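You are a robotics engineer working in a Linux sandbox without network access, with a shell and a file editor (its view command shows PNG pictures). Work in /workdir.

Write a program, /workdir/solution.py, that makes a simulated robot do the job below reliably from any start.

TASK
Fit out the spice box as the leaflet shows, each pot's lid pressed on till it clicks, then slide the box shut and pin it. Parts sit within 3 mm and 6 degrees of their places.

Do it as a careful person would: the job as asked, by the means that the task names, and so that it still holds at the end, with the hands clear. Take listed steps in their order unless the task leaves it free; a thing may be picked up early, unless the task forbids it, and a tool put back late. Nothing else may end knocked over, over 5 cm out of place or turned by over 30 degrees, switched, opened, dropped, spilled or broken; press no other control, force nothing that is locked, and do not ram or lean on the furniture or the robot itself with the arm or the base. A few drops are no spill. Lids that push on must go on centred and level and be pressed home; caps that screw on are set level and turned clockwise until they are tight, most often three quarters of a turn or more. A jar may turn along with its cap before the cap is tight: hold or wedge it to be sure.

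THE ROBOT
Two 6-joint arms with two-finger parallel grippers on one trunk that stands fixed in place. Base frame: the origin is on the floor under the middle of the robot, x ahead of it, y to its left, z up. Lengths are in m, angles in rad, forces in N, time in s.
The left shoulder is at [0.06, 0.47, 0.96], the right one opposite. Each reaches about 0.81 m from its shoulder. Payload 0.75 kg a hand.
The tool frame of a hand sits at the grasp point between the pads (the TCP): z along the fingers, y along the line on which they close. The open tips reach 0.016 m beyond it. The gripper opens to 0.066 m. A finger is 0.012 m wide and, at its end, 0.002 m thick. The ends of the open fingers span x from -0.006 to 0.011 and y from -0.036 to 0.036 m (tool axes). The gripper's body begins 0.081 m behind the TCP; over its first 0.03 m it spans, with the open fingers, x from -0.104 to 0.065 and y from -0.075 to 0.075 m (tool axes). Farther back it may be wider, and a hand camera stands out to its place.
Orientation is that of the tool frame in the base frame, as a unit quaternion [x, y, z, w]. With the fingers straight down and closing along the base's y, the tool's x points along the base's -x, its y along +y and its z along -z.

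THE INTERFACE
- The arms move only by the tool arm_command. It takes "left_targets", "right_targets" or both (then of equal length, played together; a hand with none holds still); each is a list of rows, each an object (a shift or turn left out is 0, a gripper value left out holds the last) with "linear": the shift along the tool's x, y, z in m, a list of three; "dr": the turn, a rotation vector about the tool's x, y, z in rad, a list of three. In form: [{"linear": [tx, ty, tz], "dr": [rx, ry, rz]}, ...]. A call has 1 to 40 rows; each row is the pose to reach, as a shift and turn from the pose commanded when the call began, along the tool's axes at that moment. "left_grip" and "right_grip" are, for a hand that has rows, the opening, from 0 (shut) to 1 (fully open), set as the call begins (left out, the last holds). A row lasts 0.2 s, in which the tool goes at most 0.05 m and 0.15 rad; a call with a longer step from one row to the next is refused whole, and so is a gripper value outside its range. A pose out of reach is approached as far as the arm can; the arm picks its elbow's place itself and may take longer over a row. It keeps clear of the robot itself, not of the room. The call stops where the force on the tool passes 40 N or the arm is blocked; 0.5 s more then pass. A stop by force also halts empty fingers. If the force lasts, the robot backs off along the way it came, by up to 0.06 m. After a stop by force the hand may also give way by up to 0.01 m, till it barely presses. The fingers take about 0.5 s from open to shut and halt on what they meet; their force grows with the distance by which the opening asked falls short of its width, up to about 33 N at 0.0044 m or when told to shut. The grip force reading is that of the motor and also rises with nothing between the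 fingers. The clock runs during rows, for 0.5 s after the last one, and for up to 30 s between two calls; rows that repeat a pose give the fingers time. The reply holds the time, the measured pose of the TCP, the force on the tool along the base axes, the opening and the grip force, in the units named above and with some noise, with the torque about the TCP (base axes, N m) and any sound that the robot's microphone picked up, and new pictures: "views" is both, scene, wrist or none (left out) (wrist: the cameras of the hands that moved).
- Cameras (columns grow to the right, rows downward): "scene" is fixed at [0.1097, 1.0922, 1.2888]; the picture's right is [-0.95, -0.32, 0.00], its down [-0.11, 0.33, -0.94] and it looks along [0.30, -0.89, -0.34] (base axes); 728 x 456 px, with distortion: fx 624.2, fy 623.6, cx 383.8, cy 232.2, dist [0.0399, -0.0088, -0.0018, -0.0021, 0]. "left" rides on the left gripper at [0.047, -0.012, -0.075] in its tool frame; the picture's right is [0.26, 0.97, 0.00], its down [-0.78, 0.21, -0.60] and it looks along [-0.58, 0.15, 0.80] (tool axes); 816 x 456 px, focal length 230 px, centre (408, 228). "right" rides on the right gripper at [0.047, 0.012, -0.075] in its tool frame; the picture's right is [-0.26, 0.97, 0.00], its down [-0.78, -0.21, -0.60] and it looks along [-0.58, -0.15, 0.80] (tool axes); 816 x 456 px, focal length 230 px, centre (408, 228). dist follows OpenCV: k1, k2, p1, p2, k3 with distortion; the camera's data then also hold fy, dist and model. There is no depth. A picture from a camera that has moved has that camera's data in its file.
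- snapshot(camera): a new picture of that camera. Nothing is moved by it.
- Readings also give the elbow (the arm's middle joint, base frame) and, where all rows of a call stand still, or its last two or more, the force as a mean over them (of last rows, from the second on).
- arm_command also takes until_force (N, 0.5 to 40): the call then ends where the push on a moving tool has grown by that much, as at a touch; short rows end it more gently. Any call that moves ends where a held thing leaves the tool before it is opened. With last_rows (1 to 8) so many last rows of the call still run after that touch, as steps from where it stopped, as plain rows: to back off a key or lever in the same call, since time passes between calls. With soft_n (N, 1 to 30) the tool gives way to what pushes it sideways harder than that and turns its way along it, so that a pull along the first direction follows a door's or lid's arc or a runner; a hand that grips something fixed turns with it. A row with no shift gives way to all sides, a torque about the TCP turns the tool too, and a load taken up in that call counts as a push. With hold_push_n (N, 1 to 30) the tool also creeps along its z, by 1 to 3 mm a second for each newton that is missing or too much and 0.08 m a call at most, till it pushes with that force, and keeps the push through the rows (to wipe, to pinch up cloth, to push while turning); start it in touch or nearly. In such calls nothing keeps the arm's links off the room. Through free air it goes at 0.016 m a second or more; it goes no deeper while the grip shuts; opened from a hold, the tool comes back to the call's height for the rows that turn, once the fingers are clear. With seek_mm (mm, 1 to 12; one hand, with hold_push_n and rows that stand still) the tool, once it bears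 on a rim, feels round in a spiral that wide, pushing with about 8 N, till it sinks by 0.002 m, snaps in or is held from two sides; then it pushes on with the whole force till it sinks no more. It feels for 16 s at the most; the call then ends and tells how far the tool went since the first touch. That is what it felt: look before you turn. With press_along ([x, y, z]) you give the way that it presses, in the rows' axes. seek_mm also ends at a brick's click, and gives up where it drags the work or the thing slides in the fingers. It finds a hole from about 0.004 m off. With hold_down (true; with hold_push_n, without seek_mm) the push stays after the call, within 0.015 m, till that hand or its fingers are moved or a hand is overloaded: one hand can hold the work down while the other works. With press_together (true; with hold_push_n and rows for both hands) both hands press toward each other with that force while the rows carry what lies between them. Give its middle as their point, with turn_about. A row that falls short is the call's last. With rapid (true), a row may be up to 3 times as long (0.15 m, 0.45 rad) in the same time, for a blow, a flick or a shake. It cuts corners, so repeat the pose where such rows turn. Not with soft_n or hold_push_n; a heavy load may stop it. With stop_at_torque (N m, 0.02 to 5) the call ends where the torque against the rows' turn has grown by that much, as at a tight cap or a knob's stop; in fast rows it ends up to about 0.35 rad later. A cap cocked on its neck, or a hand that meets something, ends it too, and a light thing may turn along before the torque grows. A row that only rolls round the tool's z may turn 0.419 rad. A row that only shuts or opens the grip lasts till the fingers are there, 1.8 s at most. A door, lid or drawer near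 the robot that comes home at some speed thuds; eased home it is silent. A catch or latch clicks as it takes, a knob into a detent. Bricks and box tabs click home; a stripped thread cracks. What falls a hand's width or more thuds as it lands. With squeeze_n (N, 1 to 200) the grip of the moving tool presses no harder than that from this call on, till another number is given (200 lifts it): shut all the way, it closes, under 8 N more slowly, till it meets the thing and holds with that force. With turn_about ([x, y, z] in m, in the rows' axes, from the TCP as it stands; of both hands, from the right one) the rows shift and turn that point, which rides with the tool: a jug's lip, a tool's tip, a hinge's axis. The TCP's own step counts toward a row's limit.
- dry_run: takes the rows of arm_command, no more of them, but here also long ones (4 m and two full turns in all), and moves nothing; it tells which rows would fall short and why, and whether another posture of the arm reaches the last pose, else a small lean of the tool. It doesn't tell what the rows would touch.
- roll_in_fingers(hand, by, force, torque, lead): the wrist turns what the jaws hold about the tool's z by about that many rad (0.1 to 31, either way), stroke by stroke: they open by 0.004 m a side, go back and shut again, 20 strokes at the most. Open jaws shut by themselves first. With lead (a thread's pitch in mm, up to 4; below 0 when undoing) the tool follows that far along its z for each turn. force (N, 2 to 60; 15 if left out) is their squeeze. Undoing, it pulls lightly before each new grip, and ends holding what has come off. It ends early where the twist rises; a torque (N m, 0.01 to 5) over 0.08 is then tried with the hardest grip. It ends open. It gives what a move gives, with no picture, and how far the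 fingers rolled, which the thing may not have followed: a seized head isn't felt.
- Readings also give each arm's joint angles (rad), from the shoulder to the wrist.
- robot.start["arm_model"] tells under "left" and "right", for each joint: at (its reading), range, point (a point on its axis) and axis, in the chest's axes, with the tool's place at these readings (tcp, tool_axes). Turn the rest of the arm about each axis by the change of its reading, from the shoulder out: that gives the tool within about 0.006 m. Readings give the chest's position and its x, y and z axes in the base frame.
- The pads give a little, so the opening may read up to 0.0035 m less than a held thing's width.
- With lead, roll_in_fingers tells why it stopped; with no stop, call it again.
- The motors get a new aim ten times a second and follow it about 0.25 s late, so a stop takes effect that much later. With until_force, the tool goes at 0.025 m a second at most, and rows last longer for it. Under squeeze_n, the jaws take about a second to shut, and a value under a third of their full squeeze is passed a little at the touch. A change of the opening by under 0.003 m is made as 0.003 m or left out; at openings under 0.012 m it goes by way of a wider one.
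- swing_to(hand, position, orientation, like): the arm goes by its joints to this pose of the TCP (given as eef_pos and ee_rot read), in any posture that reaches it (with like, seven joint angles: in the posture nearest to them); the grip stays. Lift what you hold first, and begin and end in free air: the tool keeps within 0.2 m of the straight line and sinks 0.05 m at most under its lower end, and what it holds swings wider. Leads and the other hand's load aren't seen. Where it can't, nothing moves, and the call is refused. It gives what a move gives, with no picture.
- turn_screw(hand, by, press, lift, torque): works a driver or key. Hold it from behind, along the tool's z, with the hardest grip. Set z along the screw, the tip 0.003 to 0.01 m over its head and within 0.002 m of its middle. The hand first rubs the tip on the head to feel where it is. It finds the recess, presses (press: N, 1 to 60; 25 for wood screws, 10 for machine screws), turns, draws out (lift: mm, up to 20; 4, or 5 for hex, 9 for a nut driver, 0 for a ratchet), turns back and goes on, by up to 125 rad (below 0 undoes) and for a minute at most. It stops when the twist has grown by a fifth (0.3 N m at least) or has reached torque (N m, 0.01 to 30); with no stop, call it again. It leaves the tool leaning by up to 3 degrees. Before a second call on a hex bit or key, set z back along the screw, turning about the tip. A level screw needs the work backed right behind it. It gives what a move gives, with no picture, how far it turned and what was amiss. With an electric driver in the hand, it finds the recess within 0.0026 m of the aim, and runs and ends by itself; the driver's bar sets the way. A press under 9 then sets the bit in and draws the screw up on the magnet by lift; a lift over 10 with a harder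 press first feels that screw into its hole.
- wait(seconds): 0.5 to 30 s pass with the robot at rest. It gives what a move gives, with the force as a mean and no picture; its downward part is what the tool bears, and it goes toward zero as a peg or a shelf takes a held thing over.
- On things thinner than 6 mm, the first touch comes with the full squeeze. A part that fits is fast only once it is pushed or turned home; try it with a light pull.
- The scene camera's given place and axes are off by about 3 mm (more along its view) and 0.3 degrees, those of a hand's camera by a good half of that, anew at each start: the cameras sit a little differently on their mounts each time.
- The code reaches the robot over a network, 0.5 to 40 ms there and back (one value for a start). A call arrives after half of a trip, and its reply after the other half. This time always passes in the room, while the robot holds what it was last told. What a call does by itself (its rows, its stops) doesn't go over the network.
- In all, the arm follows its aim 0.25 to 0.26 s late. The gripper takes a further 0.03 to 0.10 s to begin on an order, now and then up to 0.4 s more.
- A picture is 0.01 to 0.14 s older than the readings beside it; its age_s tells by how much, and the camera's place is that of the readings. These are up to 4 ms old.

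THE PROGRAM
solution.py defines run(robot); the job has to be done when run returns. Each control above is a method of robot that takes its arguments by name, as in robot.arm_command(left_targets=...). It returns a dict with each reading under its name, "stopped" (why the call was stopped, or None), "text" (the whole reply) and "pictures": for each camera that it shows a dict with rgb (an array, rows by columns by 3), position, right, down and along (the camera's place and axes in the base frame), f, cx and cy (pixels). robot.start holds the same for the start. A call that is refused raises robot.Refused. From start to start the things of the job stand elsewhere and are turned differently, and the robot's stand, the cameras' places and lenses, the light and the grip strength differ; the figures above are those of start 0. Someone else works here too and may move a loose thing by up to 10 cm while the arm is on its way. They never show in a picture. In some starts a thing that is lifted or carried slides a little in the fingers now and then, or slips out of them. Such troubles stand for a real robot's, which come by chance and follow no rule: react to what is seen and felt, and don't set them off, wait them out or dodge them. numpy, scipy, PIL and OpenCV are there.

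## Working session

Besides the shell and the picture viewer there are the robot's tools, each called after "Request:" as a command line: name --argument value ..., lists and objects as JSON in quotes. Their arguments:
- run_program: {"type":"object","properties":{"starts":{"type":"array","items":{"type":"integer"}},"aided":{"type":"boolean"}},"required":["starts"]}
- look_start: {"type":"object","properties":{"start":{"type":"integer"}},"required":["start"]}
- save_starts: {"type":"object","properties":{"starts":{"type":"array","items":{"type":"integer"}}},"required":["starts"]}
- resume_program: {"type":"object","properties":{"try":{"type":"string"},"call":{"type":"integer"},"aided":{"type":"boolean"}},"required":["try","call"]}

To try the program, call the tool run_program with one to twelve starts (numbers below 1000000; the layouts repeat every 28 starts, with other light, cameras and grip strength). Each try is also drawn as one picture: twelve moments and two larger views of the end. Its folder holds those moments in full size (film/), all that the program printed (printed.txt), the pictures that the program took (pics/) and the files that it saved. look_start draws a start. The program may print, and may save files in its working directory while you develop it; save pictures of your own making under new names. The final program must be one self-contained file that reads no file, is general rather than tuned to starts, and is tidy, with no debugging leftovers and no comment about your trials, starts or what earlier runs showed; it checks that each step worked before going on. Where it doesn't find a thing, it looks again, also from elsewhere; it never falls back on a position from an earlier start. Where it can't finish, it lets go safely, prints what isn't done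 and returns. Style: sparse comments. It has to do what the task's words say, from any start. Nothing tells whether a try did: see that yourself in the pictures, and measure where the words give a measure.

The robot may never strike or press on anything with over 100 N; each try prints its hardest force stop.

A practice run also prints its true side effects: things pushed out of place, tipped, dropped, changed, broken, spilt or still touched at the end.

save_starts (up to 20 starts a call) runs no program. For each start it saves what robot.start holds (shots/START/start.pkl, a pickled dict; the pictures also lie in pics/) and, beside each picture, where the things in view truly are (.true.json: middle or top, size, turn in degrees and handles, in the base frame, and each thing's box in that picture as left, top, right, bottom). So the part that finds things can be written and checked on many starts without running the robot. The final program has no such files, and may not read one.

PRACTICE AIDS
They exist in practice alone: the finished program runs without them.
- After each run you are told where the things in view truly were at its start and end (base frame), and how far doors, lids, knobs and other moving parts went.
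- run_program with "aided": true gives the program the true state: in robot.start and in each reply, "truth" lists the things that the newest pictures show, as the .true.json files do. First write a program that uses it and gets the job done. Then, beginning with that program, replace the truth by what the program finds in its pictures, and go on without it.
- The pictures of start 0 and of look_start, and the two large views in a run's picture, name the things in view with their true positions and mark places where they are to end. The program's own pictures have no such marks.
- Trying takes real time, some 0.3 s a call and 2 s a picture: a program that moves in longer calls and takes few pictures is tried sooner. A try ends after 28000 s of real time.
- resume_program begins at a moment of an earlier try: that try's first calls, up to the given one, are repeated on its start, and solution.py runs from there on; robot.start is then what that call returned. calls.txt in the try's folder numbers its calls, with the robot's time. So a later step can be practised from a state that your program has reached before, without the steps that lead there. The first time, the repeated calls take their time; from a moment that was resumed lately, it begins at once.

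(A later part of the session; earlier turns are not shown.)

```bash
cd /workdir; cat src/20_vision.py src/30_arm.py
```

```text
# ---------------------------------------------------------------- pictures

FOCAL = 229.7
CENTRE = np.array([407.5, 227.5])
TABLE = 0.74

# Colours against the table's: mean and spread of log(red / green), log(blue / green) and log(brightness).
COLOURS = {"red": ((0.92, -0.03, 0.0), (0.22, 0.1, 0.45)), "yellow": ((0.14, -1.0, 0.1), (0.1, 0.25, 0.35)),
           "green": ((-0.65, -0.4, -0.35), (0.2, 0.13, 0.45)), "blue": ((-0.28, 0.56, -0.25), (0.18, 0.16, 0.5)),
           "walnut": ((0.39, -0.22, -0.2), (0.06, 0.08, 0.4)), "maple": ((0.01, -0.13, 0.24), (0.07, 0.12, 0.18)),
           "oak": ((0.16, -0.13, -0.24), (0.04, 0.05, 0.25)), "rim": ((0.03, -0.13, 0.15), (0.07, 0.09, 0.25)),
           "brass": ((0.14, -0.75, -0.1), (0.09, 0.23, 0.4))}


def project(P):
    return FOCAL * P[..., :2] / np.maximum(P[..., 2:], 0.003) + CENTRE


def lookup(image, u):
    x, y = np.clip(np.rint(u), 0, [image.shape[1] - 1, image.shape[0] - 1]).astype(int).reshape(-1, 2).T
    return image[y, x].reshape(u.shape[:-1] + image.shape[2:])


def image_motion(R, C, T):
    """For camera points C on edges along T: the edges' normals, and how far a shift moves the points along them."""
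    normal = unit(np.c_[T[:, 2] * C[:, 1] - T[:, 1] * C[:, 2], T[:, 0] * C[:, 2] - T[:, 2] * C[:, 0]])
    z = np.maximum(C[:, 2:], 0.003)
    return normal, np.c_[normal, -(normal * C[:, :2]).sum(1, keepdims=True) / z] * FOCAL / z @ R


class Match:
    """A shape's pose in the camera frame, with the information behind it and how well its edges were met."""

    def __init__(self, X, info=None, pull=None, quality=0.0, seen=0.0):
        self.X, self.info, self.pull, self.quality, self.seen = X, info, pull, quality, seen


class View:
    """One picture of a hand camera."""

    def __init__(self, arm, rgb):
        self.arm, self.q, self.rgb = arm, arm.q, rgb
        self.image = np.sqrt(rgb.astype(np.float32) * 255)
        self.free = np.zeros(rgb.shape[:2], np.uint8)
        self.free[4:-4, 4:-4] = 1
        for corners in fingers(FINGER_CORNERS, arm.gap):
            hull = cv2.convexHull(np.rint(project(apply(inv(arm.mount), corners * MM))).astype(np.int32))
            cv2.fillConvexPoly(self.free, hull, 0)
            cv2.polylines(self.free, [hull], True, 0, 7)
        self.cache = {}

    @property
    def camera(self):
        return self.arm.fk(self.q + self.arm.offset) @ self.arm.mount

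    def shows(self, C):
        return (C[..., 2] > 0.01) & (lookup(self.free, project(C)) > 0)

    def colour(self, name):
        """How much each pixel looks like this colour, from 0 to 1."""
        if "tone" not in self.cache:
            rgb = cv2.GaussianBlur(self.rgb.astype(np.float32), (0, 0), 0.8) + 5
            tone = np.log(np.dstack([rgb[..., 0] / rgb[..., 1], rgb[..., 2] / rgb[..., 1], rgb.max(2)]))
            C = apply(inv(self.camera), spots(np.arange(0.34, 0.7, 0.006), np.arange(-0.52, 0.46, 0.01), TABLE))
            table = lookup(tone, project(C[self.shows(C)])).reshape(-1, 3)
            table = table[(np.abs(table[:, :2] - (0.06, -0.22)) < (0.2, 0.26)).all(1)]
            if len(table) > 150:
                self.arm.table_tone = np.median(table, 0)
            self.cache["tone"] = tone - self.arm.table_tone.astype(np.float32)
        if name not in self.cache:
            mean, spread = np.float32(COLOURS[name])
            self.cache[name] = 1 / (1 + ((((self.cache["tone"] - mean) / spread) ** 2).sum(2) / 7) ** 3)
        return self.cache[name]

    def contrast(self):
        """For eight directions, how near each pixel is to an edge across that direction."""
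        if "contrast" not in self.cache:
            gx, gy = (cv2.Sobel(cv2.GaussianBlur(self.image, (0, 0), 0.7), -1, k, 1 - k) / 8 for k in (1, 0))
            xx, xy, yy = (gx * gx).sum(2), (gx * gy).sum(2), (gy * gy).sum(2)
            maps = []
            for c, s, _ in map(heading, np.arange(8) * np.pi / 8):
                across = np.float32(c * c) * xx + np.float32(2 * c * s) * xy + np.float32(s * s) * yy
                strong = (across / (xx + yy + 30)) ** 3
                maps.append(cv2.GaussianBlur(cv2.dilate(strong, np.ones((3, 3))), (0, 0), 1.2))
            self.cache["contrast"] = np.dstack(maps)
        return self.cache["contrast"]

    def edginess(self, C, along):
        """How near the camera points C are to edges that run in the directions `along`."""
        u = project(C)
        d = project(C + 0.001 * along) - u
        bins = np.rint(np.arctan2(d[..., 0], -d[..., 1]) * 8 / np.pi).astype(int) % 8
        return np.take_along_axis(lookup(self.contrast(), u), bins[..., None], -1)[..., 0]

    def visible(self, X, P, solids, shrink=0.4 * MM):
        """Which points P of the frame X are in plain view; solids are (shape, pose in the camera frame)."""
        C = apply(X, P)
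        ok = self.shows(C)
        for shape, Y in solids:
            if ok.any():
                back = inv(Y)
                ok[ok] = ~shape.hides(apply(back, C[ok]), back[:3, 3], shrink)
        return ok

    def likeness(self, shape, X, others=()):
        """How well the picture has the shape's colours at this pose: the worst colour counts."""
        scores = []
        for colour, P in shape.skin.items():
            ok = self.visible(X, P, [*others, (shape, X)][:len(others) + (colour != "brass")])
            if ok.sum() < 2 and not scores:
                return 0.0
            if ok.sum() >= 2:
                scores.append(lookup(self.colour(colour), project(apply(X, P[ok]))).mean())
        return min(scores)

    def resemblance(self, shape, X, others):
        """Roughly how well the picture has the shape's edges and colours at each of many poses."""
        eyes = np.linalg.inv(X)[:, :3, 3]

        def shown(P):
            hidden = shape.hides(np.tile(P, (len(X), 1)), np.repeat(eyes, len(P), 0))
            return (self.visible(np.eye(4), placed(X, P).reshape(-1, 3), others) & ~hidden).reshape(len(X), -1)

        some = np.flatnonzero(shape.sure)[::1 + shape.sure.sum() // 70]
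        P, ok = shape.points[some], shown(shape.points[some])
        edges = self.edginess(placed(X, P), placed(X, shape.tangents[some]) - X[:, None, :3, 3])
        score = 0.1 + (edges * ok).sum(1) / (ok.sum(1) + 0.2 * len(P))
        for colour, P in shape.skin.items():
            ok = shown(P) | (colour == "brass")
            score *= 0.15 + (lookup(self.colour(colour), project(placed(X, P))) * ok).sum(1) / (ok.sum(1) + 0.5)
        return score

    def peaks(self, u, normal, reach):
        """The four strongest edges within `reach` pixels along each normal: their offsets and weights."""
        s = np.arange(-reach - 3, reach + 3.01, 0.5)
        profile = 0
        for k in range(-2, 3):
            at = np.float32((u + k * normal[:, ::-1] * (-1, 1))[:, None] + s[:, None] * normal[:, None])
            profile = profile + cv2.remap(self.image, at[..., 0], at[..., 1], cv2.INTER_LINEAR, None, cv2.BORDER_REPLICATE)
        g = np.linalg.norm(gaussian_filter1d(profile, 1.2, axis=1, order=1), axis=2) * 0.4
        tops = np.where((g[:, 1:-1] > g[:, :-2]) & (g[:, 1:-1] >= g[:, 2:]) & (np.abs(s[1:-1]) <= reach), g[:, 1:-1], 0)
        k, row = np.argsort(-tops, 1)[:, :4], np.arange(len(u))[:, None]
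        a, b, c, strength = g[row, k], g[row, k + 1], g[row, k + 2], tops[row, k]
        offsets = s[k + 1] + np.clip(0.25 * (a - c) / np.minimum(a - 2 * b + c, -1e-9), -0.5, 0.5)
        return offsets, strength ** 2 / (strength ** 2 + 16) * np.sqrt(strength / (strength.max(1, keepdims=True) + 1e-6))

    def fit(self, shape, guess, prior, others=()):
        """Fit a shape to the picture's edges; `prior` is the covariance of the guess, in the shape's frame."""
        X, stiff, reach = guess, np.linalg.inv(prior + 1e-9 * np.eye(6)), None
        for _ in range(6):
            P, T, sure = shape.edges(inv(X)[:3, 3])
            ok = self.visible(X, P, others)
            if (ok & sure).sum() < 8:
                return Match(guess)
            P, T, C = P[ok], T[ok] @ X[:3, :3].T, apply(X, P[ok])
            normal, J = image_motion(X[:3, :3], C, T)
            J = np.c_[J, np.cross(P, J)]
            spacing = np.linalg.norm(project(C + shape.step * T) - project(C), axis=1)
            share = np.minimum(spacing / 5, 1)
            last = reach == 3
            reach = int(np.clip(reach / 3 if reach else 2.7 * np.sqrt(np.percentile((J @ prior * J).sum(1), 85)) + 2, 3, 30))
            offsets, weights = self.peaks(project(C), normal, reach)
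            d, w, met = consensus(J, offsets, weights, share, stiff, twist(inv(guess) @ X), reach)
            X = X @ nudge(d)
            if last:
                break
        A = J.T * w * share / 0.5 ** 2
        return Match(X, A @ J, A @ (met - J @ d), np.average(w, weights=spacing * sure[ok]), ok[sure].mean())

    def scan(self, shape, guesses, prior, others=()):
        return max((self.fit(shape, guess, prior, others) for guess in guesses), key=lambda match: match.quality)


def consensus(J, offsets, weights, share, stiff, gone, reach):
    """The pose step that most edge points agree on, with each point's weight and offset."""
    width = max(0.7, reach / 10)
    steps = np.zeros((1, 6))
    if reach > 3:
        chance = (weights ** 3 * share[:, None]).ravel() + 1e-9
        pick = RNG.choice(len(chance), (900, 7), p=chance / chance.sum())
        A = J[pick // 4] * (np.arange(7) < RNG.integers(3, 8, (900, 1)))[..., None]
        b = (A * offsets.ravel()[pick][..., None]).sum(1) - stiff @ gone
        steps = np.vstack([steps, np.linalg.solve(A.transpose(0, 2, 1) @ A + stiff, b[..., None])[..., 0]])
    for k in range(7):
        some = slice(None, None, 1 + len(J) // 120 if k == 0 else 1)
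        votes = weights[some] * np.exp(-0.5 * (((steps @ J[some].T)[..., None] - offsets[some]) / width) ** 2)
        score = (votes.max(2) * share[some]).sum(1) * some.step - 0.5 * ((steps + gone) @ stiff * (steps + gone)).sum(1)
        best = np.argsort(-score)[:12]
        w, met = votes[best].max(2), offsets[some][np.arange(votes.shape[1]), votes[best].argmax(2)]
        if k < 6:
            A = J[some].T * (w * share[some] * some.step / width ** 2)[:, None]
            steps = np.linalg.solve(A @ J[some] + stiff, A @ met[..., None] - (stiff @ gone)[:, None])[..., 0]
    return steps[best[0]], w[0], met[0]


def calibrate_camera(arm, shots):
    """Find the camera's place on the hand from the fingers' edges in pictures (rgb, opening)."""
    prior = np.diag(np.array([1.5 * MM] * 3 + [0.0018] * 3) ** 2)
    nominal = inv(MOUNTS[arm.name])
    info, pull = np.linalg.inv(prior), np.zeros(6)
    ends = FINGER_EDGES + 0.07 * (FINGER_EDGES[:, ::-1] - FINGER_EDGES)
    for rgb, gap in shots:
        view = View(arm, rgb)
        view.free[4:-4, 4:-4] = 1
        match = view.fit(Shape(np.vstack(fingers(ends, gap)), step=2), nominal, prior)
        info += match.info
        pull += match.info @ twist(inv(nominal) @ match.X) + match.pull
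    arm.mount = inv(nominal @ nudge(np.linalg.solve(info, pull)))
# ---------------------------------------------------------------- arms

DOWN = np.diag([-1.0, 1.0, -1.0])
FLANGE = np.array([[0.0, 0.0, 1.0], [0.0, 1.0, 0.0], [-1.0, 0.0, 0.0]])
MAX_GAP = 0.066
STIFFNESS = np.array([43.0, 265.0, 227.0, 10.4, 37.0, 10.4])
FRICTION = np.array([0.005, 0.0115, 0.008, 0.002, 0.0015, 0.005])
HEAVY = np.array([False, True, True, False, False, False])
SOFT = np.array([False, False, True, False, True, False])


class Trouble(Exception):
    """A step did not work out as planned."""


def pointing(yaw, lean=0.0):
    """Fingers down, leaning towards the heading `yaw`, with the camera behind them."""
    return rot((0, 0, yaw)) @ rot((0, -lean, 0)) @ DOWN


class Arm:
    """One arm. Joint vectors are waist, shoulder, elbow, roll, pitch, spin."""

    def __init__(self, robot, name):
        self.robot, self.name = robot, name
        start = robot.start
        model = start["arm_model"][name]
        points = np.array(model["point"])
        upper = points[3] - points[1]
        self.shoulder = np.array(start["chest position"]) + points[1]
        self.upper = np.linalg.norm(upper)
        self.fore = np.linalg.norm(points[5] - points[3])
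        self.hand = np.linalg.norm(model["tcp"] - points[5])
        self.crook = np.arctan2(np.hypot(*upper[:2]), upper[2]) - model["at"][1]
        self.low, self.high = np.array(model["range"])[[0, 1, 3, 4, 5, 6]].T + [[0.1], [-0.1]]
        self.high[1], self.low[2], self.low[4] = self.high[1] + 0.05, self.crook + 0.3, 0.3
        self.offset = np.zeros(6)
        self.mount = MOUNTS[name]
        self.table_tone = np.array([0.06, -0.22, 5.1])
        self.held = self.hold = self.taken = None
        self.heard, self.fresh = 0, False
        self.read(start)
        self.sent = self.q - self.sag(self.q)
        self.synced = False

    def links(self, q):
        out = heading(q[0])
        slope = q[1] + q[2] - np.pi / 2
        elbow = self.shoulder + self.upper * (np.sin(q[1] + self.crook) * out + np.cos(q[1] + self.crook) * UP)
        wrist = elbow + self.fore * (np.cos(slope) * out - np.sin(slope) * UP)
        return elbow, wrist, rot((0, 0, q[0])) @ rot((0, slope, 0))

    def fk(self, q):
        _, wrist, R = self.links(q)
        R = R @ rot((q[3], 0, 0)) @ rot((0, q[4], 0)) @ rot((q[5], 0, 0)) @ FLANGE
        return frame(wrist + self.hand * R[:, 2], R)

    def ik(self, T):
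        """Joint vectors for one pose or an array of poses."""
        w = T[..., :3, 3] - self.hand * T[..., :3, 2] - self.shoulder
        a, b = self.upper, self.fore
        bend = np.arccos(np.clip(((w * w).sum(-1) - a * a - b * b) / (2 * a * b), -1, 1))
        waist = np.arctan2(w[..., 1], w[..., 0])
        lift = np.arctan2(np.hypot(w[..., 0], w[..., 1]), w[..., 2]) - np.arctan2(b * np.sin(bend), a + b * np.cos(bend))
        x, y, z = np.moveaxis(T[..., :3, :3] @ FLANGE.T, (-2, -1), (0, 1))
        x, y = np.cos(waist) * x + np.sin(waist) * y, np.cos(waist) * y - np.sin(waist) * x
        x, z = np.sin(lift + bend) * x + np.cos(lift + bend) * z, np.sin(lift + bend) * z - np.cos(lift + bend) * x
        return np.stack([waist, lift - self.crook, bend + self.crook, np.arctan2(y[0], -z[0]),
                         np.arccos(np.clip(x[0], -1, 1)), np.arctan2(x[1], x[2])], -1)

    def jacobian(self, q):
        elbow, wrist, R = self.links(q)
        T = self.fk(q)
        axes = np.array([UP, R[:, 1], R[:, 1], R[:, 0], R @ rot((q[3], 0, 0))[:, 1], T[:3, 2]])
        pivots = np.array([self.shoulder, self.shoulder, elbow, wrist, wrist, wrist])
        return np.vstack([np.cross(axes, T[:3, 3] - pivots).T, axes.T])

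    def margin(self, q):
        """How far the joints stay from their limits (rad); those that only keep the arm from straightening count less once passed."""
        margins = np.minimum(np.minimum(q, q - self.offset) - self.low, self.high - np.maximum(q, q - self.offset))
        return np.maximum(margins, np.where(SOFT & (q < 1), 0.3 * margins, margins)).min(-1)

    def room(self, T):
        return self.margin(self.ik(T))

    def strain(self, T):
        """A cost for working at this pose and coming to it from above; infinite out of reach."""
        room = np.minimum(self.room(T), self.room(T + np.outer(np.r_[UP, 0], (0, 0, 0, 0.07))))
        q = self.ik(T)
        cost = 3 * np.maximum(0.4 - room, 0) + 30 * np.maximum(-room, 0) + 0.05 * np.abs(q[..., 5]) + 0.1 * np.abs(q[..., 3])
        return np.where(room > -0.035, cost, np.inf)

    def sag(self, q):
        elbow, wrist, _ = self.links(q)
        out = heading(q[0])
        return np.array([0, 0.041 * (wrist - self.shoulder) @ out, 0.033 * (wrist - elbow) @ out, 0, 0, 0])

    def read(self, reply):
        name = self.name
        self.q = self.ik(frame(reply[name + "_eef_pos"], Rotation.from_quat(reply[name + "_ee_rot"]).as_matrix()))
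        self.gap = reply[name + "_finger_gap"]
        self.reply = reply

    def call(self, control, **arguments):
        try:
            self.read(getattr(self.robot, control)(**arguments))
        except self.robot.Refused as refusal:
            self.synced = False
            raise Trouble(f"the {self.name} arm refused a move: {refusal}") from None
        self.heard += sum(self.reply["text"].count(sound) for sound in ("click", "snap"))

    @property
    def emptied(self):
        return self.held is not None and self.gap < 0.3 * self.hold.width

    @property
    def pose(self):
        return self.fk(self.q + self.offset)

    def sync(self):
        """Give the arm an absolute command, so that the commanded pose is known again."""
        aim = self.q - self.sag(self.q)
        T = self.fk(aim)
        self.call("swing_to", hand=self.name, position=T[:3, 3].tolist(), like=list(self.reply[self.name + "_joint angles"]),
                  orientation=Rotation.from_matrix(T[:3, :3]).as_quat().tolist())
        self.sent, self.synced = aim, True

    def send(self, aims, gap=None, **options):
        """Command a list of joint vectors, one a row."""
        if not self.synced:
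            self.sync()
        if gap is not None:
            options[self.name + "_grip"] = float(np.clip(gap / MAX_GAP, 0, 1))
        for first in range(0, len(aims), 40):
            base = inv(self.fk(self.sent))
            steps = [twist(base @ self.fk(q)) for q in aims[first:first + 40]]
            rows = [{"linear": d[:3].tolist(), "dr": d[3:].tolist()} for d in steps]
            self.call("arm_command", **{self.name + "_targets": rows}, **options)
            self.sent = aims[first:first + 40][-1]
            if self.reply["stopped"] or "out of reach" in self.reply["text"]:
                self.sent, self.synced = self.q - self.sag(self.q), False
                raise Trouble(f"the {self.name} arm was stopped: {self.reply['stopped'] or 'out of reach'}")
            if self.emptied:
                raise Trouble(f"the {self.held.name} slipped out")

    def grip(self, gap, rows=4, squeeze=200):
        self.send([self.sent] * rows, gap, squeeze_n=squeeze)

    def look(self, gap=None):
        self.send([self.sent] * (1 if gap is None else 5), gap, views="wrist")
        return View(self, self.reply["pictures"][self.name]["rgb"])

    def route(self, A, B, step=0.03):
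        """Joint vectors from pose A to pose B, turning about the vertical; None where there is no way."""
        turn = wrap(np.arctan2(B[1, 1], B[0, 1]) - np.arctan2(A[1, 1], A[0, 1]))
        wrists = [T[:3, 3] - self.hand * T[:3, 2] for T in (A, B)]
        for turn in (turn, turn - np.copysign(2 * np.pi, turn)):
            tip = rotvec(A[:3, :3].T @ rot((0, 0, -turn)) @ B[:3, :3])
            length = np.linalg.norm(wrists[1] - wrists[0]) + self.hand * np.linalg.norm(tip)
            length += abs(turn) * self.hand * max(np.hypot(*A[:2, 2]), np.hypot(*B[:2, 2]))
            n = int(np.ceil(1.45 * max(length / step, (abs(turn) + np.linalg.norm(tip)) / 0.115))) + 1
            path = [self.ik(A)]
            for t in np.arange(1, n + 1) / n:
                t = t * t * (3 - 2 * t)
                R = rot((0, 0, t * turn)) @ A[:3, :3] @ rot(t * tip)
                p = (1 - t) * wrists[0] + t * wrists[1] + self.hand * R[:, 2]
                p[2] = (1 - t) * A[2, 3] + t * B[2, 3]
                q = self.ik(frame(p, R))
                if np.abs(q - path[-1]).max() > 0.4 or self.margin(q) < -0.07 or q[2] < self.crook + 0.1:
                    break
                path.append(q)
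            else:
                return path[1:]
        return None

    def follow(self, path, gap=None):
        """Run along true joint vectors, leading each joint by its sag and its friction."""
        lead = self.sent - self.q + self.sag(self.q)
        aims, last = [], self.q
        for q in path:
            q = q - self.offset
            moving = np.abs(q - last) > 0.003
            lead = np.where(moving, np.sign(q - last) * FRICTION, np.clip(lead, -FRICTION, FRICTION))
            last = np.where(moving, q, last)
            aims.append(q - self.sag(q) + lead)
        self.send(self.paced(aims), gap)

    def paced(self, aims):
        out, last = [], self.sent
        for q in aims:
            d = twist(inv(self.fk(last)) @ self.fk(q))
            n = int(1 + max(np.linalg.norm(d[:3]) / 0.045, np.linalg.norm(d[3:]) / 0.14))
            out += [last + (q - last) * k / n for k in range(1, n + 1)]
            last = q
        return out

    def move(self, T, gap=None, step=0.01):
        path = self.route(self.pose, T, step)
        if path is None:
            raise Trouble(f"no way for the {self.name} arm")
        self.follow(path, gap)

    def rise(self, height):
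        """Go straight up, leaning the hand where the arm can't do so otherwise."""
        p, R = self.pose[:3, 3] + height * UP, self.pose[:3, :3]
        across = unit(np.cross(p - self.shoulder, UP))
        goals = [frame(p, rot(lean * across) @ R) for lean in (0, 0.15, -0.15, 0.3, -0.3, 0.5)]
        self.move(next((T for T in goals if self.route(self.pose, T)), goals[0]), step=0.012)

    def error(self, T):
        now = self.pose
        return np.r_[T[:3, 3] - now[:3, 3], rotvec(T[:3, :3] @ now[:3, :3].T)]

    def trim(self, T, side=0.7 * MM, height=1.5 * MM, turn=0.8 * DEG, point=(0, 0, 0)):
        """Work the hand on to a nearby pose against the joints' friction, measured at a point of the tool frame."""
        scale = np.array([side, side, height, 1.5 * turn, 1.5 * turn, turn])
        weigh = np.eye(6)
        weigh[:3, 3:] = np.cross(np.eye(3), T[:3, :3] @ point).T
        weigh, effort = weigh / scale[:, None], 0
        for _ in range(4):
            e = weigh @ self.error(T)
            effort = effort + self.error(T)[:3]
            if np.abs(e).max() < 1 or np.linalg.norm(effort) > 0.015:
                break
            J = weigh @ self.jacobian(self.q + self.offset)
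            step = np.zeros(6)
            step[~HEAVY] = np.linalg.lstsq(J[:, ~HEAVY], e, rcond=None)[0]
            if np.abs(e - J @ step).max() > 0.85:
                step = np.linalg.solve(J, e)
            lead = self.sent - self.q + self.sag(self.q)
            slack = np.maximum(0.85 * FRICTION - np.sign(step) * lead, 0)
            step = np.where(np.abs(step) > np.where(HEAVY, 0.0015, 0.0007), step + np.sign(step) * slack, 0)
            self.send(self.paced([self.sent + step * 0.7, self.sent + step]))

    def push(self, T, force, rows=4):
        """Lean on something with a force (base axes), as if the hand stood at the pose T."""
        q = self.ik(T)
        give = self.jacobian(q)[:3].T @ force / STIFFNESS
        aim = q - self.offset - self.sag(q) + give + np.clip(3 * give, -FRICTION, FRICTION)
        self.send(self.paced([self.sent + (aim - self.sent) * k / rows for k in range(1, rows + 1)]))
```

```bash
cd /workdir; cat src/40_world.py
```

```text
# ---------------------------------------------------------------- what is where

STAND_HALF, STAND_SLOPE, STAND_SIZE = 0.21, 0.51, (0.2, 0.27)
TURNS = np.array([upright(0, 0, 0, k * np.pi / 12) for k in range(24)])
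PUSHES = [frame(np.array(d) * MM) for d in spots(range(-16, 17, 4), (0,), 0) + spots((-4, 0, 4), (-4, 4), 0) + spots((0,), (-8, 8), 0)]
STRAYS = {"sliding lid": spots(range(0, 100, 4), (0,), 0), "pot": spots((0, -3.5, 3.5), (0, -3.5, 3.5), 0)}


def spread(*sigmas):
    return np.diag(np.square(sigmas, dtype=float))


class Thing:
    """A part. It lies at a `place`, or else a `holder` (another part or a hand) has it at the pose `local`.

    `rest` is how it lies on the table, unless it is `perched` after a fall; once `joined` to the box it stays there.
    `in_hand` and `in_box` are the shapes to measure it by in those places.
    """

    def __init__(self, name, shape, rest=np.eye(4), turns=0, sides=1, least=0.55, in_hand=None, in_box=None):
        self.name, self.shape, self.rest, self.turns, self.sides = name, shape, rest, turns, sides
        self.in_hand, self.in_box = in_hand or shape, in_box or shape
        self.kind = " ".join(word for word in name.split() if word not in (*COLOURS, "lower", "upper"))
        self.place = self.holder = self.local = self.index = self.last = self.home = None
        self.trust, self.least, self.perched, self.joined = 0, least, False, False

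    @property
    def known(self):
        return self.holder.known if isinstance(self.holder, Thing) else self.holder is not None or self.place is not None

    @property
    def pose(self):
        if self.holder is not None:
            return self.holder.pose @ self.local
        if self.place is None:
            raise Trouble(f"the {self.name} is out of sight")
        return self.place

    def settled(self, T):
        """The pose on the table that is nearest to T."""
        base = T @ inv(self.rest)
        return upright(*base[:2, 3], TABLE, yaw_of(base) * bool(self.turns)) @ self.rest

    def lookalikes(self, T):
        """The poses on the table in which the thing looks much as it does at T."""
        pivot = frame(-apply(self.rest, self.shape.middle)) @ self.rest
        return [T @ inv(pivot) @ upright(0, 0, 0, 2 * np.pi * k / self.sides) @ pivot for k in range(1, self.sides)]

    def put_in(self, holder, local):
        self.holder, self.local, self.place, self.perched = holder, local, None, False

    def lose(self):
        self.last = self.pose if self.known else self.last
        self.holder = self.place = None

    def points(self, pose=None):
        return apply(self.pose if pose is None else pose, self.shape.points)


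class World:
    """A Kalman filter over the arms' joint errors and the places of the things on the table."""

    def __init__(self, arms, things):
        self.arms, self.things = arms, things
        self.stand, self.corner = upright(0.6, -0.1, TABLE), np.array([0.4, -0.4])
        for k, arm in enumerate(arms):
            arm.index, arm.seen_at = slice(6 * k, 6 * k + 6), arm.q
        for k, thing in enumerate(things):
            thing.index = slice(12 + 6 * k, 18 + 6 * k)
        self.cov = np.zeros((12 + 6 * len(things),) * 2)
        for arm in arms:
            self.doubt(arm, 0.006, 0.055)

    def doubt(self, arm, shift, turn):
        undo = np.linalg.inv(arm.jacobian(arm.q))
        self.cov[arm.index, arm.index] += undo @ spread(*[shift] * 3, *[turn] * 3) @ undo.T + shift ** 2 * np.eye(6)

    def freedom(self, thing, shift, turn):
        """Covariance of the motions that a thing can make where it lies."""
        C = spread(shift, shift, shift * thing.perched, turn * thing.perched, turn * thing.perched, turn)
        if not thing.turns:
            C[3:, 3:] -= C[3:, 3:] @ np.outer(*[thing.place[:3, 2]] * 2)
        return C

    def loosen(self, thing, shift, turn):
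        if thing.place is not None:
            self.cov[thing.index, thing.index] += self.freedom(thing, shift, turn)

    def lay(self, thing, T, shift, turn, perched=False):
        thing.place, thing.holder, thing.perched = T if perched else thing.settled(T), None, perched
        self.cov[thing.index], self.cov[:, thing.index] = 0, 0
        self.loosen(thing, shift, turn)

    def occluders(self, view, but):
        back = inv(view.camera)
        return [(t.shape, back @ t.pose) for t in self.things if t.known and t is not but]

    def relative(self, view, thing):
        """The thing's pose in the camera frame, and its derivative by the filter's state."""
        T, arm = thing.pose, view.arm
        J = arm.jacobian(view.q + arm.offset)
        G = np.zeros((6, len(self.cov)))
        G[:, arm.index] = -J
        G[:3, arm.index] -= np.cross(J[3:].T, T[:3, 3] - arm.fk(view.q + arm.offset)[:3, 3]).T
        G[:, thing.index] = np.eye(6)
        return inv(view.camera) @ T, np.vstack([T[:3, :3].T @ G[:3], T[:3, :3].T @ G[3:]])

    def misfit(self, X, shape):
        """Covariance of the errors in one picture that don't average out."""
        middle = apply(X, shape.middle)
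        far, size = np.linalg.norm(middle), np.linalg.norm(shape.high - shape.low)
        ray, pixel = X[:3, :3].T @ unit(middle), far / FOCAL
        C = spread(*[0.2 * MM + 0.3 * pixel] * 3, *[0.002 + 0.8 * pixel / size] * 3)
        C[:3, :3] += np.outer(ray, ray) * (far * (0.003 + 0.9 * pixel / size)) ** 2
        return C

    def absorb(self, view, thing, match):
        soften = np.linalg.inv(np.eye(6) + match.info @ self.misfit(match.X, thing.shape))
        info, gone = soften @ match.info, 0
        for _ in range(3):
            X, G = self.relative(view, thing)
            gain = self.cov @ G.T @ np.linalg.inv(np.eye(6) + info @ G @ self.cov @ G.T)
            total = gain @ (soften @ match.pull + info @ (np.dot(G, gone + np.zeros(len(self.cov))) - twist(inv(match.X) @ X)))
            for arm in self.arms:
                arm.offset = arm.offset + (total - gone)[arm.index]
            for other in self.things:
                if other.place is not None:
                    other.place = moved(other.place, (total - gone)[other.index])
            gone = total
        self.cov = self.cov - gain @ info @ G @ self.cov
        self.cov = (self.cov + self.cov.T) / 2

    def in_view(self, view, thing):
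        """The share of the thing's edges that this picture should show."""
        X = inv(view.camera) @ thing.pose
        if np.linalg.norm(X[:3, 3]) > 0.5:
            return 0.0
        P, _, sure = thing.shape.edges(inv(X)[:3, 3])
        return view.visible(X, P[sure], self.occluders(view, thing)).mean()

    def track(self, view, thing):
        """Look for a thing at the place where it should be, or a little beside it if it was pushed."""
        X, G = self.relative(view, thing)
        prior, others = G @ self.cov @ G.T, self.occluders(view, thing)
        if np.sqrt(np.trace(prior[:2, :2])) > 0.035 * np.linalg.norm(X[:3, 3]) + 0.003:
            return self.search(view, thing)
        prior += self.misfit(X, thing.shape)
        match = view.fit(thing.shape, X, prior, others)
        shove = 0, 0
        close = thing.name == "box" and np.linalg.norm(X[:3, 3]) < 0.22
        if match.quality < (0.87 if close else 0.8) and match.seen > (0.24 if close else 0.3):
            own = G[:, thing.index] @ self.freedom(thing, *((0.0015, 0.025) if close else (0.005, 0.05))) @ G[:, thing.index].T
            pushed = view.scan(thing.shape, X @ PUSHES if close else [X], prior + own, others)
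            if pushed.quality > max(match.quality + (0.06 if close else 0.1), min(thing.least, thing.shape.clear + 0.06)):
                match, shove = pushed, (0.007, 0.05)
        likeness = view.likeness(thing.shape, match.X, others)
        if hasattr(self, "note") and (np.linalg.norm(X[:3, 3]) < 0.17 and (match.quality < 0.7 or likeness < 0.5) or any(shove)): self.note("  track", thing.name, f"q {match.quality:.2f} seen {match.seen:.2f} like {likeness:.2f}", any(shove) and twist(inv(X) @ match.X) * 1000)
        if match.seen > 0.12 and (match.quality > thing.shape.clear or match.quality > 0.5 and likeness > 0.5):
            self.loosen(thing, *shove)
            self.absorb(view, thing, match)
            return True
        return False

    def candidates(self, view, thing):
        """Places on the table at which the picture has roughly the thing's colours and edges."""
        shape, rest, back = thing.shape, thing.rest, inv(view.camera)
        colour, skin = next(iter(shape.skin.items()))
        size, skin = np.linalg.norm(shape.high - shape.low), apply(rest, skin)
        cell = 0.006 if size > 0.1 else 0.0025
        grid = np.stack(np.meshgrid(np.arange(0.26, 0.86, cell), np.arange(-0.66, 0.6, cell),
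                                    TABLE + skin[:, 2].mean()), -1)[:, :, 0]
        C = apply(back, grid)
        heat = lookup(view.colour(colour), project(C)) * view.shows(C) * (np.linalg.norm(C, axis=2) < 0.5)
        heat[heat > 0.1] *= view.visible(back, grid[heat > 0.1], self.occluders(view, thing), -4 * MM)
        heat = cv2.GaussianBlur(np.float32(heat * (heat > 0.1)), (0, 0), 0.7 * np.sqrt(skin.var(0).sum()) / cell)
        tops = np.argwhere((heat == cv2.dilate(heat, np.ones((7, 7)))) & (heat > 0.025))
        steps = 7 if thing.turns else 13
        offsets = np.array(spots(*[np.arange(-steps, steps + 1) * cell] * 2, 0))
        yaws = np.arange(thing.turns or 1) * 2 * np.pi / (thing.turns or 1)
        found = []
        for top in sorted(map(tuple, tops), key=lambda top: -heat[top])[:5]:
            for yaw in yaws:
                middle = grid[top] - rot((0, 0, yaw)) @ skin.mean(0)
                X = back @ upright(*middle, yaw) @ rest
                shifts = (offsets @ back[:3, :3].T)[:, None]
                P, T, sure = shape.edges(inv(X)[:3, 3])
                keep = np.flatnonzero(sure)[::1 + sure.sum() // 80]
                C = apply(X, P[keep]) + shifts
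                edges, ok = view.edginess(C, T[keep] @ X[:3, :3].T), view.shows(C)
                score = (edges * ok).sum(1) / (ok.sum(1) + 0.3 * len(keep))
                for name, P in shape.skin.items():
                    C = apply(X, P) + shifts
                    score *= np.minimum(0.25 + lookup(view.colour(name), project(C)).mean(1) * 1.5, 1)
                k = score.argmax()
                found.append((score[k], np.r_[(middle + offsets[k])[:2], yaw]))
        best = []
        for score, place in sorted(found, key=lambda entry: -entry[0]):
            if score > 0.15 and all(np.hypot(*(place - other)[:2]) > size / 3 or abs(wrap((place - other)[2])) > 0.6 for other in best):
                best.append(place)
        return [upright(x, y, TABLE, yaw) @ rest for x, y, yaw in best[:6]]

    def attempt(self, view, thing, T, seen):
        """Fit the thing on the table near a pose; None unless it is convincing."""
        before = thing.place, thing.perched, thing.holder, self.cov.copy()
        self.lay(thing, T, 0.03, 0.09)
        X, G = self.relative(view, thing)
        prior, ray = G @ self.cov @ G.T, X[:3, :3].T @ unit(apply(X, thing.shape.middle))
        bearing = (np.eye(3) - np.outer(ray, ray)) @ np.c_[np.eye(3), np.cross(thing.shape.middle, np.eye(3))]
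        prior -= prior @ bearing.T @ np.linalg.solve(bearing @ prior @ bearing.T + 0.004 ** 2 * np.eye(3), bearing @ prior)
        others = self.occluders(view, thing)
        match = view.fit(thing.shape, X, prior + self.misfit(X, thing.shape), others)
        if hasattr(self, "spy"): self.spy(view, thing, match)
        good = (match.seen > seen and match.quality > thing.least and not self.crowded(thing)
                and view.likeness(thing.shape, match.X, others) > 0.5 and self.halo(view, thing, match) < 0.3)
        thing.place, thing.perched, thing.holder, self.cov = before
        return match if good else None

    def search(self, view, thing):
        """Look for a thing on the table anywhere in the picture."""
        def best(poses, seen):
            return max(filter(None, (self.attempt(view, thing, T, seen) for T in poses)), key=lambda match: match.quality, default=None)

        match = best(self.candidates(view, thing), 0.6)
        if match is None:
            return False
        other = best(thing.lookalikes(view.camera @ match.X), 0.4)
        match = other if other and other.quality > match.quality else match
        if thing.place is None or thing.perched or not self.expected(view, thing, match):
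            self.lay(thing, view.camera @ match.X, 0.03, 0.5)
        self.absorb(view, thing, match)
        return True

    def orient(self, views, thing):
        """Turn a thing to whichever of its lookalike poses fits all the pictures best."""
        poses, prior = [thing.pose, *thing.lookalikes(thing.pose)], spread(3 * MM, 3 * MM, 2 * MM, 0.01, 0.01, 0.02)
        views = [view for view in views if self.in_view(view, thing) > 0.5]
        scores = [sum(view.fit(thing.shape, inv(view.camera) @ T, prior, self.occluders(view, thing)).quality for view in views) for T in poses]
        if hasattr(self, "note"): self.note("orient", thing.name, len(views), np.array(scores) * 100 / max(len(views), 1))
        if np.argmax(scores):
            self.lay(thing, poses[np.argmax(scores)], 0.003, 0.02)

    def guess_fall(self, scenes, thing):
        """Evolve random poses below the thing's last one towards those that resemble the scenes (view, other things)."""
        shape, centre, up = thing.shape, frame(thing.shape.middle), thing.rest[2, :3]
        corners, size = shape.points[::1 + len(shape.points) // 30], np.linalg.norm(shape.high - shape.low)

        def rate(poses):
            poses = poses @ inv(centre)
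            sunk = np.maximum(TABLE - 2 * MM - placed(poses, corners)[..., 2].min(1), 0)
            tilt = np.arccos(np.clip(poses[:, 2, :3] @ up, -1, 1))
            score = np.mean([view.resemblance(shape, inv(view.camera) @ poses, others) for view, others in scenes], 0)
            return score * np.exp(-sunk / 0.003 - 0.4 * np.minimum(tilt, 0.4))

        start = thing.last @ centre
        steps = RNG.normal(size=(8000, 6)) * (0.015, 0.015, 0, 0.25, 0.25, 0.5) * RNG.choice((0.3, 1, 3), (8000, 6))
        steps[:, 2] = RNG.uniform(TABLE - start[2, 3], 0.005, 8000)
        poses = moved(np.tile(start, (8000, 1, 1)), steps)
        poses = poses[np.argsort(-rate(poses))[:150]]
        for stride in np.geomspace(0.008, 0.001, 24):
            n = 1200 // len(poses)
            steps = RNG.normal(size=(len(poses), n, 6)) * (RNG.random((len(poses), n, 6)) < 0.6) * np.repeat((stride, 2.5 * stride / size), 3)
            steps[:, 0] = 0
            tried = moved(np.repeat(poses, n, 0), steps.reshape(-1, 6))
            scores = rate(tried).reshape(-1, n)
            best = np.argsort(-scores.max(1))[:max(len(poses) * 7 // 8, 4)]
            poses = tried[best * n + scores.argmax(1)[best]]
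        if hasattr(self, "note"): self.note("guess", thing.name, np.round(scores.max(1)[best] * 100))
        T = poses[0] @ inv(centre)
        return max(T @ TURNS, key=lambda T: T[2, :3] @ up) if len(shape.drums) else T

    def trace(self, views, thing):
        """Look in several pictures for a thing that fell from its last known pose, however it came to rest."""
        near = [t for t in self.things if t.known and np.linalg.norm((t.pose - thing.last)[:2, 3]) < t.shape.radius + 0.15]
        scenes = [(view, [(t.shape, inv(view.camera) @ t.pose) for t in near]) for view in views]
        T, shown = self.guess_fall(scenes, thing), []
        for view, others in scenes:
            match = view.fit(thing.shape, inv(view.camera) @ T, spread(*[2 * MM] * 3, *[0.04] * 3), others)
            if hasattr(self, "note"): self.note("trace", f"q {match.quality:.2f} seen {match.seen:.2f} like {view.likeness(thing.shape, match.X, others):.2f}", twist(T) * 1000)
            if match.seen > 0.2 and match.quality > thing.least and view.likeness(thing.shape, match.X, others) > 0.5:
                shown.append((view, match))
        if len(shown) < 2:
            return False
        self.lay(thing, T, 0.003, 0.06, perched=True)
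        thing.trust = 2
        for view, match in shown:
            self.absorb(view, thing, match)
        return True

    def expected(self, view, thing, match):
        X, G = self.relative(view, thing)
        d = twist(inv(X) @ match.X)
        n = 6 if thing.turns else 3
        return d[:n] @ np.linalg.solve((G @ self.cov @ G.T + 4 * self.misfit(X, thing.shape))[:n, :n], d[:n]) < 20

    def halo(self, view, thing, match):
        """How much of the thing's colour lies just outside its outline."""
        def hull(shape, X):
            return cv2.convexHull(np.int32(np.clip(project(apply(X, shape.points)), -2000, 2000)))

        ring = np.zeros(view.free.shape, np.uint8)
        cv2.polylines(ring, [hull(thing.shape, match.X)], True, 1, 13)
        for shape, X in [(thing.shape, match.X), *self.occluders(view, thing)]:
            if apply(X, shape.points)[:, 2].min() > 0.01:
                cv2.polylines(ring, [hull(shape, X)], True, 0, 5)
                cv2.fillConvexPoly(ring, hull(shape, X), 0)
        ring &= view.free
        return (view.colour(next(iter(thing.shape.skin))) * ring).sum() / (ring.sum() + 1)

    def crowded(self, thing):
        """Whether a larger thing lies at this thing's place on the table."""
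        for other in self.things:
            if other.place is not None and other is not thing and not thing.perched and other.shape.radius >= thing.shape.radius:
                P = apply(inv(other.pose), apply(thing.pose, thing.shape.middle))
                if (np.abs(P - other.shape.middle) < (other.shape.high - other.shape.low) / 2).all():
                    return True
        return False

    def line_score(self, views, P, along):
        """How clearly the pictures show edges through each set of points P (sets, points, 3)."""
        total = count = 0
        for view in views:
            back = inv(view.camera)
            C = apply(back, P)
            ok = view.shows(C) & (np.linalg.norm(C, axis=-1) < 0.5)
            total = total + (view.edginess(C, along @ back[:3, :3].T) * ok).sum(1)
            count = count + ok.sum(1)
        return total / (count + 0.3 * P.shape[1])

    def find_furniture(self, views):
        """The table's near right corner, and the foot of the leaflet's stand."""
        outermost = np.vstack([t.points() for t in self.things if t.known]).min(0)
        for k, first, run in ((0, 0.2, np.arange(-0.45, 0.3, 0.012)), (1, -0.7, np.arange(0.38, 0.62, 0.008))):
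            across, along = np.eye(3)[[k, 1 - k]]
            tried = np.arange(first, outermost[k] - 0.004, 0.002)
            P = [np.outer(run - run.mean(), along + slant * across) + run.mean() * along + at * across + TABLE * UP
                 for at in tried for slant in np.linspace(-0.02, 0.02, 7)]
            score = self.line_score(views, np.array(P), along)
            self.corner[k] = tried[score.argmax() // 7] if score.max() > 0.35 else outermost[k]
        slope = np.array([STAND_SLOPE, 0, 1])
        sheet = np.array(spots((0,), np.linspace(-0.19, 0.19, 12), 0) + [h * slope + (0, y, 0) for h in np.arange(0.01, 0.09, 0.015) for y in (-STAND_HALF, STAND_HALF)])
        along = np.array([(0, 1, 0)] * 12 + [unit(slope)] * 12)
        shifts = np.array(spots(np.arange(0.56, 0.8, 0.004), np.arange(-0.3, 0.1, 0.005), TABLE))
        best = 0
        for yaw in np.arange(-12, 13, 1.5) * DEG:
            R = rot((0, 0, yaw))
            score = self.line_score(views, sheet @ R.T + shifts[:, None], along @ R.T)
            if score.max() > best:
                best, self.stand = score.max(), upright(*shifts[score.argmax()], yaw)
        return best

    def clearance(self, P, ignore=(), sideways=1.0):
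        """How near the points come to the stand or to any thing."""
        x, y, z = apply(inv(self.stand), P).T
        gap = np.max([0.89 * (STAND_SLOPE * z - x), np.abs(y) - STAND_HALF, x - STAND_SIZE[0], z - STAND_SIZE[1]], 0).min() - 0.008
        low, high = P.min(0), P.max(0)
        for thing in self.things:
            if thing.known and thing not in ignore:
                T = thing.pose
                if np.linalg.norm(T[:3, 3] - np.clip(T[:3, 3], low, high)) < thing.shape.radius + 0.08:
                    gap = min(gap, thing.shape.distance(apply(inv(T), P), sideways))
        return gap

    def on_table(self, P):
        """How far sets of points keep from the table's near and right edges."""
        return (P[..., :2] - self.corner).min((-1, -2))

    def observe(self, view, seek=()):
        """Update from one picture; returns the things that it showed. Those to seek are searched for anywhere in it."""
        arm = view.arm
        moved = np.linalg.norm(view.q - arm.seen_at)
        self.cov[arm.index, arm.index] += np.eye(6) * (0.0008 ** 2 + 0.002 ** 2 * moved)
        arm.seen_at, seen = view.q, []
        for thing in self.things:
            share = self.in_view(view, thing) if thing.place is not None else 0
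            if share > 0.15 and not self.crowded(thing) and self.track(view, thing):
                thing.trust = min(thing.trust + 1, 3)
            elif thing.holder is not None:
                continue
            elif (share > 0.8 or thing in seek) and self.search(view, thing):
                thing.trust = 1
            else:
                thing.trust -= int(share > 0.8 or thing.place is not None and self.crowded(thing))
                if thing.trust <= 0:
                    thing.lose()
                continue
            seen.append(thing)
        return seen + [t for t in seek if isinstance(t.holder, Thing) and t.holder in seen and self.locate(view, t)]

    def locate(self, view, thing):
        """Measure where a part sits in its holder."""
        X, others = inv(view.camera) @ thing.pose, self.occluders(view, thing)
        guesses = [X @ frame(np.array(d) * MM) for d in STRAYS.get(thing.kind, [(0, 0, 0)])]
        match = view.scan(thing.in_box, guesses, spread(2.5 * MM, 2.5 * MM, 0.4 * MM, 0.006, 0.006, 0.01 * bool(thing.turns)), others)
        likeness = 0.17 if thing.kind == "pin" else min(view.likeness(thing.in_box, match.X, others), 0.5)
        if hasattr(self, "note"): self.note("locate", thing.name, f"q {match.quality:.2f} seen {match.seen:.2f} like {likeness:.2f}", twist(inv(X) @ match.X) * 1000)
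        if match.quality + 0.4 * likeness > 0.69 and match.seen > 0.2:
            thing.local = thing.local @ inv(X) @ match.X
            return True
        return False


def footprint(P, step=0.012):
    """Points on and within the outline that the points P have from above."""
    hull = cv2.convexHull(np.float32(P[:, :2]))[:, 0]
    hull = np.vstack([hull, hull[:1]])
    way = np.r_[0, np.cumsum(np.linalg.norm(np.diff(hull, axis=0), axis=1))]
    at = np.linspace(0, way[-1], int(way[-1] / step) + 1, endpoint=False)
    rim = np.c_[np.interp(at, way, hull[:, 0]), np.interp(at, way, hull[:, 1]), 0 * at]
    return np.vstack([rim, (rim[::3] + rim.mean(0)) / 2, rim.mean(0)])


def distance_from(outline, P):
    """How far sets of points keep from the outline that some other points have from above."""
    origin, cell = np.array([0.1, -0.85]), 0.002
    free = np.ones((800, 450), np.uint8)
    cv2.fillConvexPoly(free, cv2.convexHull(np.int32(np.rint((outline[:, :2] - origin) / cell))), 0)
    return lookup(cv2.distanceTransform(free, cv2.DIST_L2, 5) * cell, (P[..., :2] - origin) / cell).min(-1)


COLOUR_CELLS = {"red": (-1, 1), "yellow": (1, 1), "green": (-1, -1), "blue": (1, -1)}
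PIN_LYING = frame((-0.0225, 0, 0.007), rot((0, np.pi / 2, 0)))


def make_things():
    things = [Thing("box", box_shape(), turns=36, sides=4, least=0.76), Thing("rack", rack_shape(True), turns=36, sides=2, least=0.66),
              Thing("sliding lid", cover_shape(), turns=36)]
    things += [Thing(f"{colour} pot", pot_shape(colour), in_box=rim_shape()) for colour in COLOUR_CELLS]
    things += [Thing(f"{colour} pot lid", lid_shape(colour)) for colour in COLOUR_CELLS]
    things += [Thing("pin", pin_shape(), PIN_LYING, turns=24, sides=2, in_hand=pin_shape(4))]
    racked = frame((0, 0, 0.006))
    return things + [Thing(f"{name} divider", divider_shape(name == "lower"), racked, turns=36) for name in ("lower", "upper")]
```

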